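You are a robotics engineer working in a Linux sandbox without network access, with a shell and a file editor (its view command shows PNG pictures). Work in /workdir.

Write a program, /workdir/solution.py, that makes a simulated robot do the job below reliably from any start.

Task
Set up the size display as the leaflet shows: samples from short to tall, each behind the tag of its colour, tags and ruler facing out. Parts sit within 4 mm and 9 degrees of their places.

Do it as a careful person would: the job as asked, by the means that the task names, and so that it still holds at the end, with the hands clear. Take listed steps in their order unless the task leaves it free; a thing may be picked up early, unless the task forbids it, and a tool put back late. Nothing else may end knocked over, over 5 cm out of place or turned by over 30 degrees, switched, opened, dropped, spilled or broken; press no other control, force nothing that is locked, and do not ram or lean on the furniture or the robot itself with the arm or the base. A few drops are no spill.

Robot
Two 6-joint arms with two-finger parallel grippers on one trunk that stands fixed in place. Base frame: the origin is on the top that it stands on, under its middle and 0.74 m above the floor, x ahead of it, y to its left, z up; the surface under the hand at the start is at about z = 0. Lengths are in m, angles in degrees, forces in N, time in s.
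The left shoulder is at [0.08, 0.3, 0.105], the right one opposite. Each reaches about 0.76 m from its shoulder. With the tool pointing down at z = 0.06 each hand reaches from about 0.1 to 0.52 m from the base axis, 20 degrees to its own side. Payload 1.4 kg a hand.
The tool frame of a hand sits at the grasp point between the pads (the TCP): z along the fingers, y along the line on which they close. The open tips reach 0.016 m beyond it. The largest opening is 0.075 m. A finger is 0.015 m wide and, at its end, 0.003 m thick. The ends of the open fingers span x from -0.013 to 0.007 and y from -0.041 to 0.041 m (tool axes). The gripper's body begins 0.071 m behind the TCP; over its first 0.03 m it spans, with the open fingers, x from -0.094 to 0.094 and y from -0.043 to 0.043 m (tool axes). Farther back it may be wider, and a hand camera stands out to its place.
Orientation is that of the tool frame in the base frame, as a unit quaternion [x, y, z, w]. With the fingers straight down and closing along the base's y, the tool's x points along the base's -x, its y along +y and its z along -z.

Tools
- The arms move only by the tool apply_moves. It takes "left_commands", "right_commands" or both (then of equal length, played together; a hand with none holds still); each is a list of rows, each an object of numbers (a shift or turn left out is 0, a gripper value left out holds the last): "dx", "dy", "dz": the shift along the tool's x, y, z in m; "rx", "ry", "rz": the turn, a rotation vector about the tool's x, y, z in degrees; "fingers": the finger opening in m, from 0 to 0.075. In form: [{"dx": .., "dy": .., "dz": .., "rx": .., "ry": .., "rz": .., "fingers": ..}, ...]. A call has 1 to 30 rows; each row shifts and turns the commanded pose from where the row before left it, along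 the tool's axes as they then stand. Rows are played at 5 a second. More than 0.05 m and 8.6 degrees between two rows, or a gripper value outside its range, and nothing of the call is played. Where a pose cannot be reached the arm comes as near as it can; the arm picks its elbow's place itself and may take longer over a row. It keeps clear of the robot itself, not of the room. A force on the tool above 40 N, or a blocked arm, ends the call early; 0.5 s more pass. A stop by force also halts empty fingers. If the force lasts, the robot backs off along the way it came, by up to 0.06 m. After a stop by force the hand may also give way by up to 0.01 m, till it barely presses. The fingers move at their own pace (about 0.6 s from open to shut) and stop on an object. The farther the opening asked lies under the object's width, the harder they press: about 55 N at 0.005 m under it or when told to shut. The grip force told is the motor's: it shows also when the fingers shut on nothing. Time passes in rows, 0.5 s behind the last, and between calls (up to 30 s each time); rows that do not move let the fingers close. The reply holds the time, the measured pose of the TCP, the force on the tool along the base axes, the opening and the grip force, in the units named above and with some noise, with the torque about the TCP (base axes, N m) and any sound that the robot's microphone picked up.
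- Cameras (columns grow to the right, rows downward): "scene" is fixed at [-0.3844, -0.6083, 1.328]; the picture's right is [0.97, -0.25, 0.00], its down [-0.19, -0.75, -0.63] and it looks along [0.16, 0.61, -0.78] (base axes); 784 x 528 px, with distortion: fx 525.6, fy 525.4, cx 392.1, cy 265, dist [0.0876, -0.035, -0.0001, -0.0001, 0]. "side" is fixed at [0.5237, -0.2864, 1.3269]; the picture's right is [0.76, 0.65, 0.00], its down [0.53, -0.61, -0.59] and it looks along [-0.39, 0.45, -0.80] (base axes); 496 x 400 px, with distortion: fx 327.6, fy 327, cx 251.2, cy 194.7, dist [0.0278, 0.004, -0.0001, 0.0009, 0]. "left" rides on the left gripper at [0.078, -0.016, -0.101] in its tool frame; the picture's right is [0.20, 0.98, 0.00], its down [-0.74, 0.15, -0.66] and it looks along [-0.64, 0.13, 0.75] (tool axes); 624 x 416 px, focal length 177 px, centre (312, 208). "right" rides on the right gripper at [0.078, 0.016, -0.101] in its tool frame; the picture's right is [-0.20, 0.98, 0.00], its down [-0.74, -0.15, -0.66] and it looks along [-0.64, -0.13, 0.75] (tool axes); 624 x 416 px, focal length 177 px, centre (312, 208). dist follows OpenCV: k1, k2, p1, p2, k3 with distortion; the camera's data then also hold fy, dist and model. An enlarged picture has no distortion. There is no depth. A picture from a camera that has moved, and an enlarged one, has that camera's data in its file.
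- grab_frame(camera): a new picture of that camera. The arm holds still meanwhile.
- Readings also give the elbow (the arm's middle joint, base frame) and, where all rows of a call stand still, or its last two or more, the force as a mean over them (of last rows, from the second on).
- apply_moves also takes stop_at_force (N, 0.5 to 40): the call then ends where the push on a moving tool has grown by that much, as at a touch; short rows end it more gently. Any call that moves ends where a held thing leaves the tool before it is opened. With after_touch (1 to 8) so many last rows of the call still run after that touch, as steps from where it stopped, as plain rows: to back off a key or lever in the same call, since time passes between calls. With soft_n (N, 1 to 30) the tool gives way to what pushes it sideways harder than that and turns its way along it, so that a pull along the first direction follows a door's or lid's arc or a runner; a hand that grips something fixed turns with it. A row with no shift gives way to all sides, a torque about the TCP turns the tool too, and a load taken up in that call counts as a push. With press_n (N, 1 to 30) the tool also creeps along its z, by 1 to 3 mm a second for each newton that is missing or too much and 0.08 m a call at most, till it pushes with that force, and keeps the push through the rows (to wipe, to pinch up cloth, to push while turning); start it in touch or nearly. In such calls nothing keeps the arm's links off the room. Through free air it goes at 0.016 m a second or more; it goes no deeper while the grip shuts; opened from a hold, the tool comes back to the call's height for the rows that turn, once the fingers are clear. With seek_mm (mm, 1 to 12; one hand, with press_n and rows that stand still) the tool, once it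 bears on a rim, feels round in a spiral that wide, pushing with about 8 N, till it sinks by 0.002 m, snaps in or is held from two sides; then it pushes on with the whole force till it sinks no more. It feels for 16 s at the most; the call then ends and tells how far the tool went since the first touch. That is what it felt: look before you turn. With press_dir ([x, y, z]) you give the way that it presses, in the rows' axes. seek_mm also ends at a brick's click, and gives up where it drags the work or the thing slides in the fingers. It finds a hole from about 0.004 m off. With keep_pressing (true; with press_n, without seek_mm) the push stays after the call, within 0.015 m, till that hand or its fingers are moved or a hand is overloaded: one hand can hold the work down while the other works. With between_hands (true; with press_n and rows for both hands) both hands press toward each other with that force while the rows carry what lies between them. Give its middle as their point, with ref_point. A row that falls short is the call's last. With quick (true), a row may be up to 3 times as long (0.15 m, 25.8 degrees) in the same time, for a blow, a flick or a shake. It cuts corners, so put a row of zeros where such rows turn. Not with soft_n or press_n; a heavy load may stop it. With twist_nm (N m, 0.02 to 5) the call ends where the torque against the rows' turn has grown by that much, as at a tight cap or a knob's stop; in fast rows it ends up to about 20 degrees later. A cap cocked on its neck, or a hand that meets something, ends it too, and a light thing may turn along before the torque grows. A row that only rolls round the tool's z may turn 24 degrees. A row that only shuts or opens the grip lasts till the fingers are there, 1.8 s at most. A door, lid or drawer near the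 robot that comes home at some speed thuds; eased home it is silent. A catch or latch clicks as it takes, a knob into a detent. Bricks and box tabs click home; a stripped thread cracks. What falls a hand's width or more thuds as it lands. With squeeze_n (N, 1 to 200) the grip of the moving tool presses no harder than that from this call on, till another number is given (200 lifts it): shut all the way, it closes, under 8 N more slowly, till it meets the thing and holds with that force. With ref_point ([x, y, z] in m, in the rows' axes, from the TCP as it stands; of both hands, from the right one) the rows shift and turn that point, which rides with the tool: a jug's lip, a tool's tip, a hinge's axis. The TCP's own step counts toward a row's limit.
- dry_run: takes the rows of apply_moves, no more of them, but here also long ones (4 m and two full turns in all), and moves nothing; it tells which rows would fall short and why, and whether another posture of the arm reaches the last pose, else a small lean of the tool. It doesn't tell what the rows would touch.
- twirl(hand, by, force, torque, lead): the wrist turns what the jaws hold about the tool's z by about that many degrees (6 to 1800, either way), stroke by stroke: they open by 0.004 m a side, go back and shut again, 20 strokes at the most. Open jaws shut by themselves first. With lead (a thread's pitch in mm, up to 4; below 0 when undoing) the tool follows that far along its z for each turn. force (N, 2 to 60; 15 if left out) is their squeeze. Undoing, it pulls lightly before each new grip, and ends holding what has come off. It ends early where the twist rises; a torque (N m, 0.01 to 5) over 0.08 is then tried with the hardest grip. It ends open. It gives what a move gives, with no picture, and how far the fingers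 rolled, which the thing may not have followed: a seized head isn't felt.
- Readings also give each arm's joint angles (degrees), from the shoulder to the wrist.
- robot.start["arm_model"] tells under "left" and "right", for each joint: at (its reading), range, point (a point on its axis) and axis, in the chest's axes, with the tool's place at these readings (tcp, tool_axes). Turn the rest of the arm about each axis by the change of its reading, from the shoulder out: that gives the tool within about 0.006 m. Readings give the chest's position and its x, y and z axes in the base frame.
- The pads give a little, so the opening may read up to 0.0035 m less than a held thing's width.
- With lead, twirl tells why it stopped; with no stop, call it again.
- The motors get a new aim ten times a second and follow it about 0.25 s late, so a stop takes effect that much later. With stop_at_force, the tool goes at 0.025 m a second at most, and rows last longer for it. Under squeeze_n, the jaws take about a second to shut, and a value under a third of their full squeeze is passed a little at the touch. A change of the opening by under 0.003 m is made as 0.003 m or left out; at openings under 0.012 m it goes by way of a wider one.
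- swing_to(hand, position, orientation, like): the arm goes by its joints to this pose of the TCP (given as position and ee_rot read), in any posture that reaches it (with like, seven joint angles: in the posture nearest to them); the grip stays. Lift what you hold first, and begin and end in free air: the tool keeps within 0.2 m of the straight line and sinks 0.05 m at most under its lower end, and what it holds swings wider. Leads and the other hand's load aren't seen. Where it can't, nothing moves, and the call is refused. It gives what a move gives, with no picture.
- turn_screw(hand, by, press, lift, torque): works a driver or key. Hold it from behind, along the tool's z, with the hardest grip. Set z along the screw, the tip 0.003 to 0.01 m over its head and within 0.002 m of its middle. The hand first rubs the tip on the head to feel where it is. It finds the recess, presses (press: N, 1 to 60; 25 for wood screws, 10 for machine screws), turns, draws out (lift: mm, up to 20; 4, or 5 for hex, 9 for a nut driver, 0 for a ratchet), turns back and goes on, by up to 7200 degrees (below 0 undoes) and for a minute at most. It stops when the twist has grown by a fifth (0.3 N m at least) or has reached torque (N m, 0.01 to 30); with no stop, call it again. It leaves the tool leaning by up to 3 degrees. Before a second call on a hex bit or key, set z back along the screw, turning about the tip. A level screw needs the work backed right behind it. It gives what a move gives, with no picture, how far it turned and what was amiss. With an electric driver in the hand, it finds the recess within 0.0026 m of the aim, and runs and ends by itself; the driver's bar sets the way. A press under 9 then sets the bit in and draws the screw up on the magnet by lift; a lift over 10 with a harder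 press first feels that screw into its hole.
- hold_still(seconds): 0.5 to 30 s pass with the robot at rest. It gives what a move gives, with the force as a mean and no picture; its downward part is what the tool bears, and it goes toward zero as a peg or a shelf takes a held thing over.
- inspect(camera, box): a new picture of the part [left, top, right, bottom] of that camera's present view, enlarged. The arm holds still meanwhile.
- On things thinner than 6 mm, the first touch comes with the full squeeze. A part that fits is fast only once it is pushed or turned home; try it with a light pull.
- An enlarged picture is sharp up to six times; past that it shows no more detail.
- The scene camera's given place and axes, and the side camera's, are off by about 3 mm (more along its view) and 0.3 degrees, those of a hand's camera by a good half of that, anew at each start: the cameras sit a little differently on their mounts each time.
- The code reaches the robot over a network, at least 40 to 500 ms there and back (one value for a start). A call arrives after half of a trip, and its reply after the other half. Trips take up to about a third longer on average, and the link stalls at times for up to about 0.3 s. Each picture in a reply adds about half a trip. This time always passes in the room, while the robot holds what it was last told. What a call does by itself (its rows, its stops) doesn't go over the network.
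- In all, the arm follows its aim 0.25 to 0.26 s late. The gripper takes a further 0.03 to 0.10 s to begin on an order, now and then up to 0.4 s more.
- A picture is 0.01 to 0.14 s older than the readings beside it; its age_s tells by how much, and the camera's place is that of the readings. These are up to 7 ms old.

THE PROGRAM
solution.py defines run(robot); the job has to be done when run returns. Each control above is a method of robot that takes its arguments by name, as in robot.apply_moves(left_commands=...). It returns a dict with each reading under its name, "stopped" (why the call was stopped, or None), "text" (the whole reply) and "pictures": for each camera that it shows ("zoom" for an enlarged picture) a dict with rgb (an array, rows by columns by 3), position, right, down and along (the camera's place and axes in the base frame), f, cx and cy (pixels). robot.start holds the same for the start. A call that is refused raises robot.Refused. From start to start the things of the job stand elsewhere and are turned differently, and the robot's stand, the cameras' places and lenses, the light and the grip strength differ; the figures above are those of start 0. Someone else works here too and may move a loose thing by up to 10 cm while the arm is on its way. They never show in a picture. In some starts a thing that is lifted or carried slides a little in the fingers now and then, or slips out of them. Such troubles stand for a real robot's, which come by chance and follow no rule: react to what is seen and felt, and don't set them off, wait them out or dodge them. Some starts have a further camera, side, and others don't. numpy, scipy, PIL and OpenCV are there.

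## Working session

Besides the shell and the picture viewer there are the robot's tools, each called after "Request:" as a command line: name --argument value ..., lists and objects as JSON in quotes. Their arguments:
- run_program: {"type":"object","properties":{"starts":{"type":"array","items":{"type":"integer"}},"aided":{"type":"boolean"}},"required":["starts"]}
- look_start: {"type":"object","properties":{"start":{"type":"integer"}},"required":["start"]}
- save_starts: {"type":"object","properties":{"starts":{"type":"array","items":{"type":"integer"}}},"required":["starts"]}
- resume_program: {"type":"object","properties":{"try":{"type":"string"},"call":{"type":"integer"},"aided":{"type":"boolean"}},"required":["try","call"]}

Start 0 reads:
clock: 0.0
left_position: [0.3058, 0.2958, 0.1307]
left_ee_rot: [0.008, 1.0, -0.006, -0.002]
left_ft_force: [-0.2, 0.2, -0.2]
left_wrist_torque: [0.0, 0.03, 0.0]
left_width: 0.0749
left_grasp_force: 0.1
left_joint angles: [0.6, 4.0, 0.0, 99.2, 77.0, 89.3, -0.3]
left_elbow: [0.0982, 0.3002, 0.368]
right_position: [0.3981, -0.2948, 0.1287]
right_ee_rot: [0.002, 1.0, 0.006, -0.005]
right_ft_force: [-0.5, 0.3, 0.0]
right_wrist_torque: [0.0, 0.01, 0.0]
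right_width: 0.0749
right_grasp_force: 0.0
right_joint angles: [0.4, 25.4, 0.0, 72.6, 82.5, 89.3, 0.6]
right_elbow: [0.193, -0.299, 0.3431]
chest position: [0.0, -0.0001, 0.1049]
chest axes: [[1.0, 0.0, 0.0], [0.0, 1.0, 0.0], [0.0, 0.0, 1.0]]
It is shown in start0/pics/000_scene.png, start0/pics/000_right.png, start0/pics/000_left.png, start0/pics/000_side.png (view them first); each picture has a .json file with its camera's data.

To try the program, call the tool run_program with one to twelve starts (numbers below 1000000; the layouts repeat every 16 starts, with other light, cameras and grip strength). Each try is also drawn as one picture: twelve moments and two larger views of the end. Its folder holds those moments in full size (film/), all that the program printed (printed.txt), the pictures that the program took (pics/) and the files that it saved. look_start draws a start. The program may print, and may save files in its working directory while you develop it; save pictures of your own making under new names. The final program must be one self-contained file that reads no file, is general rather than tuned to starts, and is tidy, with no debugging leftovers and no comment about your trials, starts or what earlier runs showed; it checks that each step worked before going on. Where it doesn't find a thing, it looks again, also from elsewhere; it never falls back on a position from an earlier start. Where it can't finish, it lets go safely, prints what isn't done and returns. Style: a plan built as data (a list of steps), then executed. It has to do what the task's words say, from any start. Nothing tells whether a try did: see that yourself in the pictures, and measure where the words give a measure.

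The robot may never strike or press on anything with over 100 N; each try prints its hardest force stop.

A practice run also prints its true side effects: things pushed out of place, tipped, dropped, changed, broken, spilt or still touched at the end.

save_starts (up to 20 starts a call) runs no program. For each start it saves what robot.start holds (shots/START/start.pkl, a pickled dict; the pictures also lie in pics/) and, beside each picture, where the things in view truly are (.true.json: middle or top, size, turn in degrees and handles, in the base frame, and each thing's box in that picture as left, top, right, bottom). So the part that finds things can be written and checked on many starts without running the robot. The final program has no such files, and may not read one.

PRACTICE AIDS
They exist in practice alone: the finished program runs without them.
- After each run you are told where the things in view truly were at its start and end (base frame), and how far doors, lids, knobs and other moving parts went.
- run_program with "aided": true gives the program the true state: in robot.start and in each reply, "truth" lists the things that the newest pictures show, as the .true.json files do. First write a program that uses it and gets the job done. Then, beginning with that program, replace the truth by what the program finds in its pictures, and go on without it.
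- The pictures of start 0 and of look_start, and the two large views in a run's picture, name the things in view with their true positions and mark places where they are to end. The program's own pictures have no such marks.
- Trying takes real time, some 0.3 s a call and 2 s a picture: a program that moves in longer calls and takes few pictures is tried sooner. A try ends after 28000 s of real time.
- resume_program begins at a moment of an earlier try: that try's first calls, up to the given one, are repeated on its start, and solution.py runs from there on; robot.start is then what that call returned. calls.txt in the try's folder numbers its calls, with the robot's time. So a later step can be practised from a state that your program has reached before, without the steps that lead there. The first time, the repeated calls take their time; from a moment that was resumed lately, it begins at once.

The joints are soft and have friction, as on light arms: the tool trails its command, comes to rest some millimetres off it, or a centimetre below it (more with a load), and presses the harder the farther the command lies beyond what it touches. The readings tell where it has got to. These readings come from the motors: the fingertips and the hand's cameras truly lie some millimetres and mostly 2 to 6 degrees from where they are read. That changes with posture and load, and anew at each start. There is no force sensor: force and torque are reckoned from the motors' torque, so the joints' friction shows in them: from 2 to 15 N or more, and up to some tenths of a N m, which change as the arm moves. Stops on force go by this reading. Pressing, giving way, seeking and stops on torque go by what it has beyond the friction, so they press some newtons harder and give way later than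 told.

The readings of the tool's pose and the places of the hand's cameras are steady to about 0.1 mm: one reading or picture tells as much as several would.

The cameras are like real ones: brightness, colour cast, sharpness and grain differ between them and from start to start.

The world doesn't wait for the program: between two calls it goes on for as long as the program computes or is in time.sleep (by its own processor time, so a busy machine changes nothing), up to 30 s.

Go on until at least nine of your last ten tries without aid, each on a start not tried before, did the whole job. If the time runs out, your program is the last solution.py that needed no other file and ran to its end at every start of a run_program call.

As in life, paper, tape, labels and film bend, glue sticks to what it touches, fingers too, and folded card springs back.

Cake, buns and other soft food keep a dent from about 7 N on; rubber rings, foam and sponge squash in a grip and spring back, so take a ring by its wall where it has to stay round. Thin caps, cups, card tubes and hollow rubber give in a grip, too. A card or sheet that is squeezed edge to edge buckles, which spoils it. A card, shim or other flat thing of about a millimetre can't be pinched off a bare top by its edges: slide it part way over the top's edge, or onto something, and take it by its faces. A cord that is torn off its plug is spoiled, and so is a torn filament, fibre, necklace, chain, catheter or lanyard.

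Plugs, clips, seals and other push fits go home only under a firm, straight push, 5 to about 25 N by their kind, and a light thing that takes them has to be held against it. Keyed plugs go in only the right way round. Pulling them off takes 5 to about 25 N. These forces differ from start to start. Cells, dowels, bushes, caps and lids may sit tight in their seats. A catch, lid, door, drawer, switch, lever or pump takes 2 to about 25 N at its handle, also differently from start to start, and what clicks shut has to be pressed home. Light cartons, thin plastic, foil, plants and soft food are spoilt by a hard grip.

```bash
cd /workdir; ls -laR . | head -50; cat start0/pics/*.json; nproc; free -g; python3 -c "import sys,numpy,scipy,cv2,PIL; print(sys.version,numpy.__version__,scipy.__version__,cv2.__version__,PIL.__version__)"; pip list 2>/dev/null
```

```text
.:
total 16
drwxr-xr-x  4 agent agent 4096 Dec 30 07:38 .
drwxr-xr-x 22 root  root  4096 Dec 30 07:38 ..
drwxr-xr-x  2 agent agent 4096 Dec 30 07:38 pics
drwxr-xr-x  3 agent agent 4096 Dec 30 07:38 start0

./pics:
total 8
drwxr-xr-x 2 agent agent 4096 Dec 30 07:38 .
drwxr-xr-x 4 agent agent 4096 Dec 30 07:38 ..

./start0:
total 12
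drwxr-xr-x 3 agent agent 4096 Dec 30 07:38 .
drwxr-xr-x 4 agent agent 4096 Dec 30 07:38 ..
drwxr-xr-x 2 agent agent 4096 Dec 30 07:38 pics

./start0/pics:
total 1544
drwxr-xr-x 2 agent agent   4096 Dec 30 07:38 .
drwxr-xr-x 3 agent agent   4096 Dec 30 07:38 ..
-rw-r--r-- 1 agent agent    197 Jan  1  1970 000_left.json
-rw-r--r-- 1 agent agent 335315 Jan  1  1970 000_left.png
-rw-r--r-- 1 agent agent    199 Jan  1  1970 000_right.json
-rw-r--r-- 1 agent agent 309544 Jan  1  1970 000_right.png
-rw-r--r-- 1 agent agent    277 Jan  1  1970 000_scene.json
-rw-r--r-- 1 agent agent 605478 Jan  1  1970 000_scene.png
-rw-r--r-- 1 agent agent    271 Jan  1  1970 000_side.json
-rw-r--r-- 1 agent agent 302564 Jan  1  1970 000_side.png
{"position": [0.2281, 0.282, 0.232], "right": [-0.1872, 0.9823, -0.0103], "down": [0.7442, 0.1487, 0.6512], "along": [0.6413, 0.1142, -0.7588], "f": 177.0, "cx": 312.0, "cy": 208.0, "age_s": 0.101}{"position": [0.3209, -0.2793, 0.2296], "right": [0.2067, 0.9784, 0.0096], "down": [0.7453, -0.1638, 0.6463], "along": [0.6339, -0.1264, -0.763], "f": 177.0, "cx": 312.0, "cy": 208.0, "age_s": 0.085}{"position": [-0.3844, -0.6083, 1.328], "right": [0.9685, -0.2489, 0.0], "down": [-0.1937, -0.7537, -0.628], "along": [0.1563, 0.6083, -0.7782], "f": 525.6, "cx": 392.1, "cy": 265.0, "fy": 525.4, "dist": [0.0876, -0.035, -0.0001, -0.0001, 0], "model": "radial", "age_s": 0.096}{"position": [0.5237, -0.2864, 1.3269], "right": [0.7569, 0.6536, 0.0], "down": [0.5255, -0.6086, -0.5945], "along": [-0.3886, 0.45, -0.8041], "f": 327.6, "cx": 251.2, "cy": 194.7, "fy": 327.0, "dist": [0.0278, 0.004, -0.0001, 0.0009, 0], "model": "radial", "age_s": 0.1}2
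               total        used        free      shared  buff/cache   available
Mem:               3           0           3           0           0           3
Swap:              0           0           0
3.13.15 (main, Aug  5 2026, 12:25:43) [GCC 15.3.0] 2.3.5 1.16.1 4.12.0 12.3.0
```

View /workdir/start0/pics/000_scene.png

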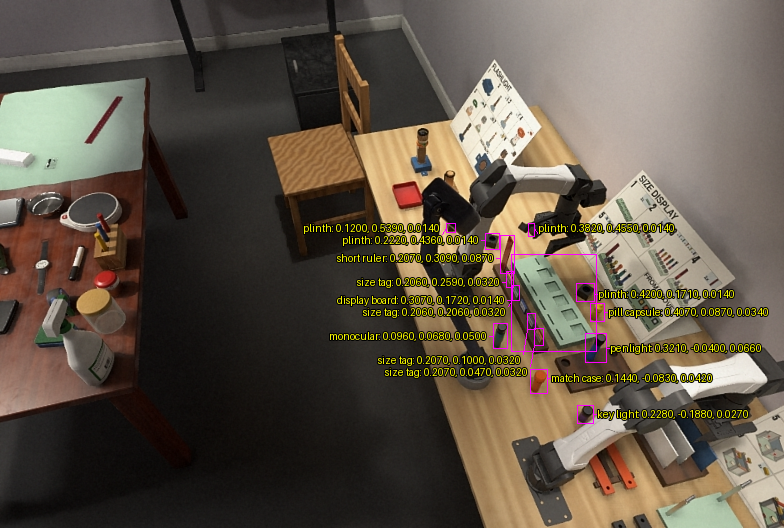

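View /workdir/start0/pics/000_right.png

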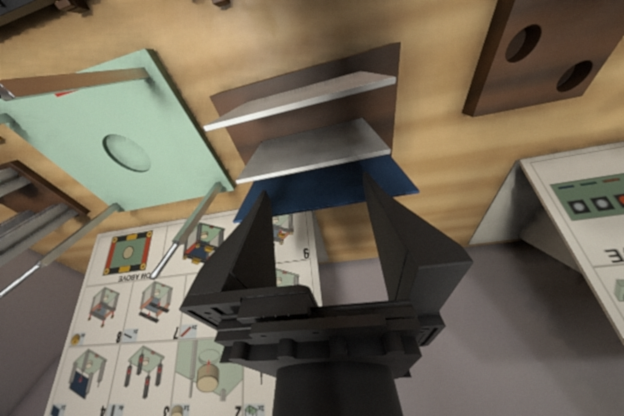

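View /workdir/start0/pics/000_left.png

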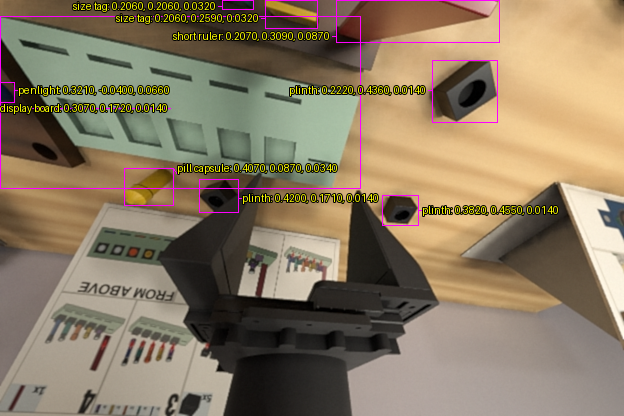

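View /workdir/start0/pics/000_side.png

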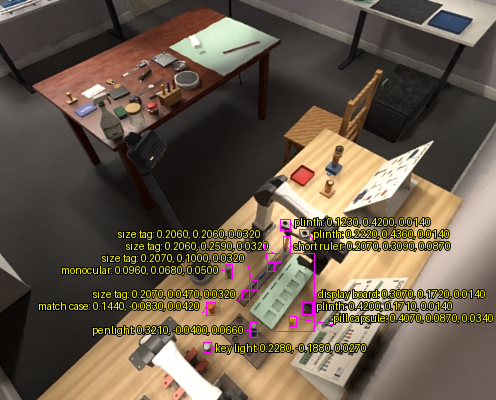

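Request:
save_starts --starts '[0,1,2,3,4,5,6,7,8,9,10,11,12,13,14,15]'

```text
shots/0: start.pkl, pics/000_scene.true.json, pics/000_right.true.json, pics/000_left.true.json, pics/000_side.true.json
shots/1: start.pkl, pics/000_scene.true.json, pics/000_right.true.json, pics/000_left.true.json, pics/000_side.true.json
shots/2: start.pkl, pics/000_scene.true.json, pics/000_right.true.json, pics/000_left.true.json, pics/000_side.true.json
shots/3: start.pkl, pics/000_scene.true.json, pics/000_right.true.json, pics/000_left.true.json, pics/000_side.true.json
shots/4: start.pkl, pics/000_scene.true.json, pics/000_right.true.json, pics/000_left.true.json, pics/000_side.true.json
shots/5: start.pkl, pics/000_scene.true.json, pics/000_right.true.json, pics/000_left.true.json, pics/000_side.true.json
shots/6: start.pkl, pics/000_scene.true.json, pics/000_right.true.json, pics/000_left.true.json, pics/000_side.true.json
shots/7: start.pkl, pics/000_scene.true.json, pics/000_right.true.json, pics/000_left.true.json, pics/000_side.true.json
shots/8: start.pkl, pics/000_scene.true.json, pics/000_right.true.json, pics/000_left.true.json, pics/000_side.true.json
shots/9: start.pkl, pics/000_scene.true.json, pics/000_right.true.json, pics/000_left.true.json, pics/000_side.true.json
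shots/10: start.pkl, pics/000_scene.true.json, pics/000_right.true.json, pics/000_left.true.json, pics/000_side.true.json
shots/11: start.pkl, pics/000_scene.true.json, pics/000_right.true.json, pics/000_left.true.json, pics/000_side.true.json
shots/12: start.pkl, pics/000_scene.true.json, pics/000_right.true.json, pics/000_left.true.json, pics/000_side.true.json
shots/13: start.pkl, pics/000_scene.true.json, pics/000_right.true.json, pics/000_left.true.json, pics/000_side.true.json
shots/14: start.pkl, pics/000_scene.true.json, pics/000_right.true.json, pics/000_left.true.json, pics/000_side.true.json
shots/15: start.pkl, pics/000_scene.true.json, pics/000_right.true.json, pics/000_left.true.json, pics/000_side.true.json
```

Request:
look_start --start 1

```text
clock: 0.0
left_position: [0.3982, 0.2944, 0.1257]
left_ee_rot: [-0.001, 1.0, -0.006, -0.003]
left_ft_force: [0.2, -0.8, 0.1]
left_wrist_torque: [0.02, 0.01, 0.02]
left_width: 0.075
left_grasp_force: 0.1
left_joint angles: [0.5, 25.2, 0.0, 73.6, 81.6, 89.3, 0.6]
left_elbow: [0.1928, 0.299, 0.3439]
right_position: [0.3989, -0.2974, 0.1212]
right_ee_rot: [-0.003, 1.0, -0.001, -0.002]
right_ft_force: [0.6, -0.2, 0.4]
right_wrist_torque: [-0.01, -0.03, 0.02]
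right_width: 0.075
right_grasp_force: 0.1
right_joint angles: [0.4, 25.1, 0.0, 74.7, 80.3, 90.1, 0.1]
right_elbow: [0.1922, -0.299, 0.344]
chest position: [0.0001, 0.0001, 0.1049]
chest axes: [[1.0, 0.0, 0.0], [0.0, 1.0, 0.0], [0.0, 0.0, 1.0]]
pictures: runs/002_start1/pics/000_scene.png, runs/002_start1/pics/000_right.png, runs/002_start1/pics/000_left.png, runs/002_start1/pics/000_side.png
```

```bash
cd /workdir; ls -R shots/0; cat shots/0/pics/000_scene.true.json; echo; python3 -c "
import pickle
d=pickle.load(open('shots/0/start.pkl','rb'))
for k,v in d.items():
    if k=='pictures':
        for c,p in v.items(): print(c,{a:(b if a!='rgb' else b.shape) for a,b in p.items()})
    else: print(k,repr(v))
"
```

```text
shots/0:
pics
start.pkl

shots/0/pics:
000_left.json
000_left.png
000_left.true.json
000_right.json
000_right.png
000_right.true.json
000_scene.json
000_scene.png
000_scene.true.json
000_side.json
000_side.png
000_side.true.json
{"time_s": 0.0, "things": [{"name": "display board", "centre": [0.307, 0.172, 0.014], "size": [0.32, 0.11, 0.028], "yaw": -88.0, "tilt": 0, "foot_top_z": [0.0, 0.028], "box": [511, 254, 596, 351]}, {"name": "short ruler", "centre": [0.207, 0.309, 0.087], "size": [0.028, 0.003, 0.165], "yaw": -90.0, "tilt": 1, "foot_top_z": [0.004, 0.169], "box": [500, 235, 514, 273]}, {"name": "plinth", "centre": [0.12, 0.539, 0.014], "size": [0.036, 0.036, 0.028], "yaw": -10.0, "tilt": 0, "foot_top_z": [0.0, 0.028], "box": [446, 223, 455, 232]}, {"name": "key light", "centre": [0.228, -0.188, 0.027], "size": [0.026, 0.026, 0.054], "yaw": 173.0, "tilt": 0, "foot_top_z": [0.0, 0.054], "box": [577, 405, 593, 423]}, {"name": "size tag", "centre": [0.207, 0.1, 0.032], "size": [0.036, 0.004, 0.04], "yaw": -90.0, "tilt": 0, "foot_top_z": [0.012, 0.052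], "box": [527, 313, 535, 329]}, {"name": "plinth", "centre": [0.123, 0.42, 0.014], "size": [0.036, 0.036, 0.028], "yaw": 108.0, "tilt": 0, "foot_top_z": [0.0, 0.028]}, {"name": "pill capsule", "centre": [0.407, 0.087, 0.034], "size": [0.024, 0.024, 0.068], "yaw": 175.0, "tilt": 0, "foot_top_z": [0.0, 0.068], "box": [590, 303, 604, 321]}, {"name": "size tag", "centre": [0.206, 0.259, 0.032], "size": [0.036, 0.004, 0.04], "yaw": -90.0, "tilt": 0, "foot_top_z": [0.012, 0.052], "box": [506, 271, 513, 287]}, {"name": "plinth", "centre": [0.382, 0.455, 0.014], "size": [0.036, 0.036, 0.028], "yaw": 6.0, "tilt": 0, "foot_top_z": [0.0, 0.028], "box": [528, 223, 534, 236]}, {"name": "match case", "centre": [0.144, -0.083, 0.042], "size": [0.029, 0.029, 0.083], "yaw": 52.0, "tilt": 0, "foot_top_z": [0.0, 0.083], "box": [530, 369, 547, 393]}, {"name": "size tag", "centre": [0.207, 0.047, 0.032], "size": [0.036, 0.004, 0.04], "yaw": -90.0, "tilt": 0, "foot_top_z": [0.012, 0.052], "box": [534, 328, 543, 345]}, {"name": "plinth", "centre": [0.42, 0.171, 0.014], "size": [0.036, 0.036, 0.028], "yaw": -148.0, "tilt": 0, "foot_top_z": [0.0, 0.028], "box": [576, 283, 594, 301]}, {"name": "monocular", "centre": [0.096, 0.068, 0.05], "size": [0.026, 0.026, 0.099], "yaw": -26.0, "tilt": 0, "foot_top_z": [0.0, 0.099], "box": [493, 323, 507, 348]}, {"name": "size tag", "centre": [0.206, 0.206, 0.032], "size": [0.036, 0.004, 0.04], "yaw": -90.0, "tilt": 0, "foot_top_z": [0.012, 0.052], "box": [512, 285, 519, 300]}, {"name": "plinth", "centre": [0.222, 0.436, 0.014], "size": [0.036, 0.036, 0.028], "yaw": -36.0, "tilt": 0, "foot_top_z": [0.0, 0.028], "box": [485, 233, 499, 249]}, {"name": "penlight", "centre": [0.321, -0.04, 0.066], "size": [0.024, 0.024, 0.122], "yaw": -91.0, "tilt": 0, "foot_top_z":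 [0.005, 0.127], "box": [585, 333, 606, 362]}]}
stopped None
text 'clock: 0.0\nleft_position: [0.3058, 0.2958, 0.1307]\nleft_ee_rot: [0.008, 1.0, -0.006, -0.002]\nleft_ft_force: [-0.2, 0.2, -0.2]\nleft_wrist_torque: [0.0, 0.03, 0.0]\nleft_width: 0.0749\nleft_grasp_force: 0.1\nleft_joint angles: [0.6, 4.0, 0.0, 99.2, 77.0, 89.3, -0.3]\nleft_elbow: [0.0982, 0.3002, 0.368]\nright_position: [0.3981, -0.2948, 0.1287]\nright_ee_rot: [0.002, 1.0, 0.006, -0.005]\nright_ft_force: [-0.5, 0.3, 0.0]\nright_wrist_torque: [0.0, 0.01, 0.0]\nright_width: 0.0749\nright_grasp_force: 0.0\nright_joint angles: [0.4, 25.4, 0.0, 72.6, 82.5, 89.3, 0.6]\nright_elbow: [0.193, -0.299, 0.3431]\nchest position: [0.0, -0.0001, 0.1049]\nchest axes: [[1.0, 0.0, 0.0], [0.0, 1.0, 0.0], [0.0, 0.0, 1.0]]'
clock 0.0
left_position [0.3058, 0.2958, 0.1307]
left_ee_rot [0.008, 1.0, -0.006, -0.002]
left_ft_force [-0.2, 0.2, -0.2]
left_wrist_torque [0.0, 0.03, 0.0]
left_width 0.0749
left_grasp_force 0.1
left_joint angles [0.6, 4.0, 0.0, 99.2, 77.0, 89.3, -0.3]
left_elbow [0.0982, 0.3002, 0.368]
right_position [0.3981, -0.2948, 0.1287]
right_ee_rot [0.002, 1.0, 0.006, -0.005]
right_ft_force [-0.5, 0.3, 0.0]
right_wrist_torque [0.0, 0.01, 0.0]
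right_width 0.0749
right_grasp_force 0.0
right_joint angles [0.4, 25.4, 0.0, 72.6, 82.5, 89.3, 0.6]
right_elbow [0.193, -0.299, 0.3431]
chest position [0.0, -0.0001, 0.1049]
chest axes [[1.0, 0.0, 0.0], [0.0, 1.0, 0.0], [0.0, 0.0, 1.0]]
scene {'position': array([-0.3844, -0.6083,  1.328 ]), 'right': array([ 0.9685, -0.2489,  0.    ]), 'down': array([-0.1937, -0.7537, -0.628 ]), 'along': array([ 0.1563,  0.6083, -0.7782]), 'f': 525.6, 'cx': 392.1, 'cy': 265.0, 'fy': 525.4, 'dist': array([ 0.0876, -0.035 , -0.0001, -0.0001,  0.    ]), 'model': 'radial', 'age_s': 0.096, 'rgb': (528, 784, 3)}
right {'position': array([ 0.3209, -0.2793,  0.2296]), 'right': array([0.2067, 0.9784, 0.0096]), 'down': array([ 0.7453, -0.1638,  0.6463]), 'along': array([ 0.6339, -0.1264, -0.763 ]), 'f': 177.0, 'cx': 312.0, 'cy': 208.0, 'age_s': 0.085, 'rgb': (416, 624, 3)}
left {'position': array([0.2281, 0.282 , 0.232 ]), 'right': array([-0.1872,  0.9823, -0.0103]), 'down': array([0.7442, 0.1487, 0.6512]), 'along': array([ 0.6413,  0.1142, -0.7588]), 'f': 177.0, 'cx': 312.0, 'cy': 208.0, 'age_s': 0.101, 'rgb': (416, 624, 3)}
side {'position': array([ 0.5237, -0.2864,  1.3269]), 'right': array([0.7569, 0.6536, 0.    ]), 'down': array([ 0.5255, -0.6086, -0.5945]), 'along': array([-0.3886,  0.45  , -0.8041]), 'f': 327.6, 'cx': 251.2, 'cy': 194.7, 'fy': 327.0, 'dist': array([ 0.0278,  0.004 , -0.0001,  0.0009,  0.    ]), 'model': 'radial', 'age_s': 0.1, 'rgb': (400, 496, 3)}
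arm_model {'left': {'at': [0.58, 4.0, 0.0, 99.2, 77.02, 89.34, -0.28], 'range': [[-148.0, 173.0], [-88.0, 118.0], [0.0, 0.0], [2.0, 175.0], [-88.0, 88.0], [2.0, 178.0], [-118.0, 118.0]], 'point': [[0.06, 0.3, -0.0409], [0.08, 0.2998, 0.0], [0.08, 0.2998, 0.0], [0.0984, 0.2996, 0.2634], [0.3506, 0.297, 0.2659], [0.3898, 0.2967, 0.1917], [0.3502, 0.2967, 0.1566]], 'axis': [[0.0, 0.0, -1.0], [0.0101, 0.9999, 0.0], [0.0, 0.0, 0.0], [0.0101, 0.9999, 0.0], [0.0101, 0.9999, 0.0], [0.9999, -0.0101, -0.0038], [0.0039, 0.0114, 0.9999]], 'slides': [False, False, False, False, False, False, False], 'tcp': [0.3057, 0.2958, 0.0257], 'tool_axes': [[-0.9999, 0.015, 0.0037], [0.015, 0.9998, -0.0115], [-0.0039, -0.0114, -0.9999]]}, 'right': {'at': [0.44, 25.44, 0.0, 72.63, 82.51, 89.29, 0.6], 'range': [[-148.0, 173.0], [-88.0, 118.0], [0.0, 0.0], [2.0, 175.0], [-88.0, 88.0], [2.0, 178.0], [-118.0, 118.0]], 'point': [[0.06, -0.3, -0.0409], [0.08, -0.2998, 0.0], [0.08, -0.2998, 0.0], [0.1934, -0.2989, 0.2384], [0.4444, -0.297, 0.2635], [0.4831, -0.2967, 0.1891], [0.4433, -0.2966, 0.1542]], 'axis': [[0.0, 0.0, 1.0], [-0.0077, 1.0, 0.0], [0.0, 0.0, 0.0], [-0.0077, 1.0, 0.0], [-0.0077, 1.0, 0.0], [-0.9999, -0.0077, 0.0101], [-0.0102, 0.0122, -0.9999]], 'slides': [False, False, False, False, False, False, False], 'tcp': [0.3979, -0.2949, 0.0236], 'tool_axes': [[-0.9999, 0.0027, 0.0102], [0.0029, 0.9999, 0.0122], [-0.0102, 0.0122, -0.9999]]}}
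```

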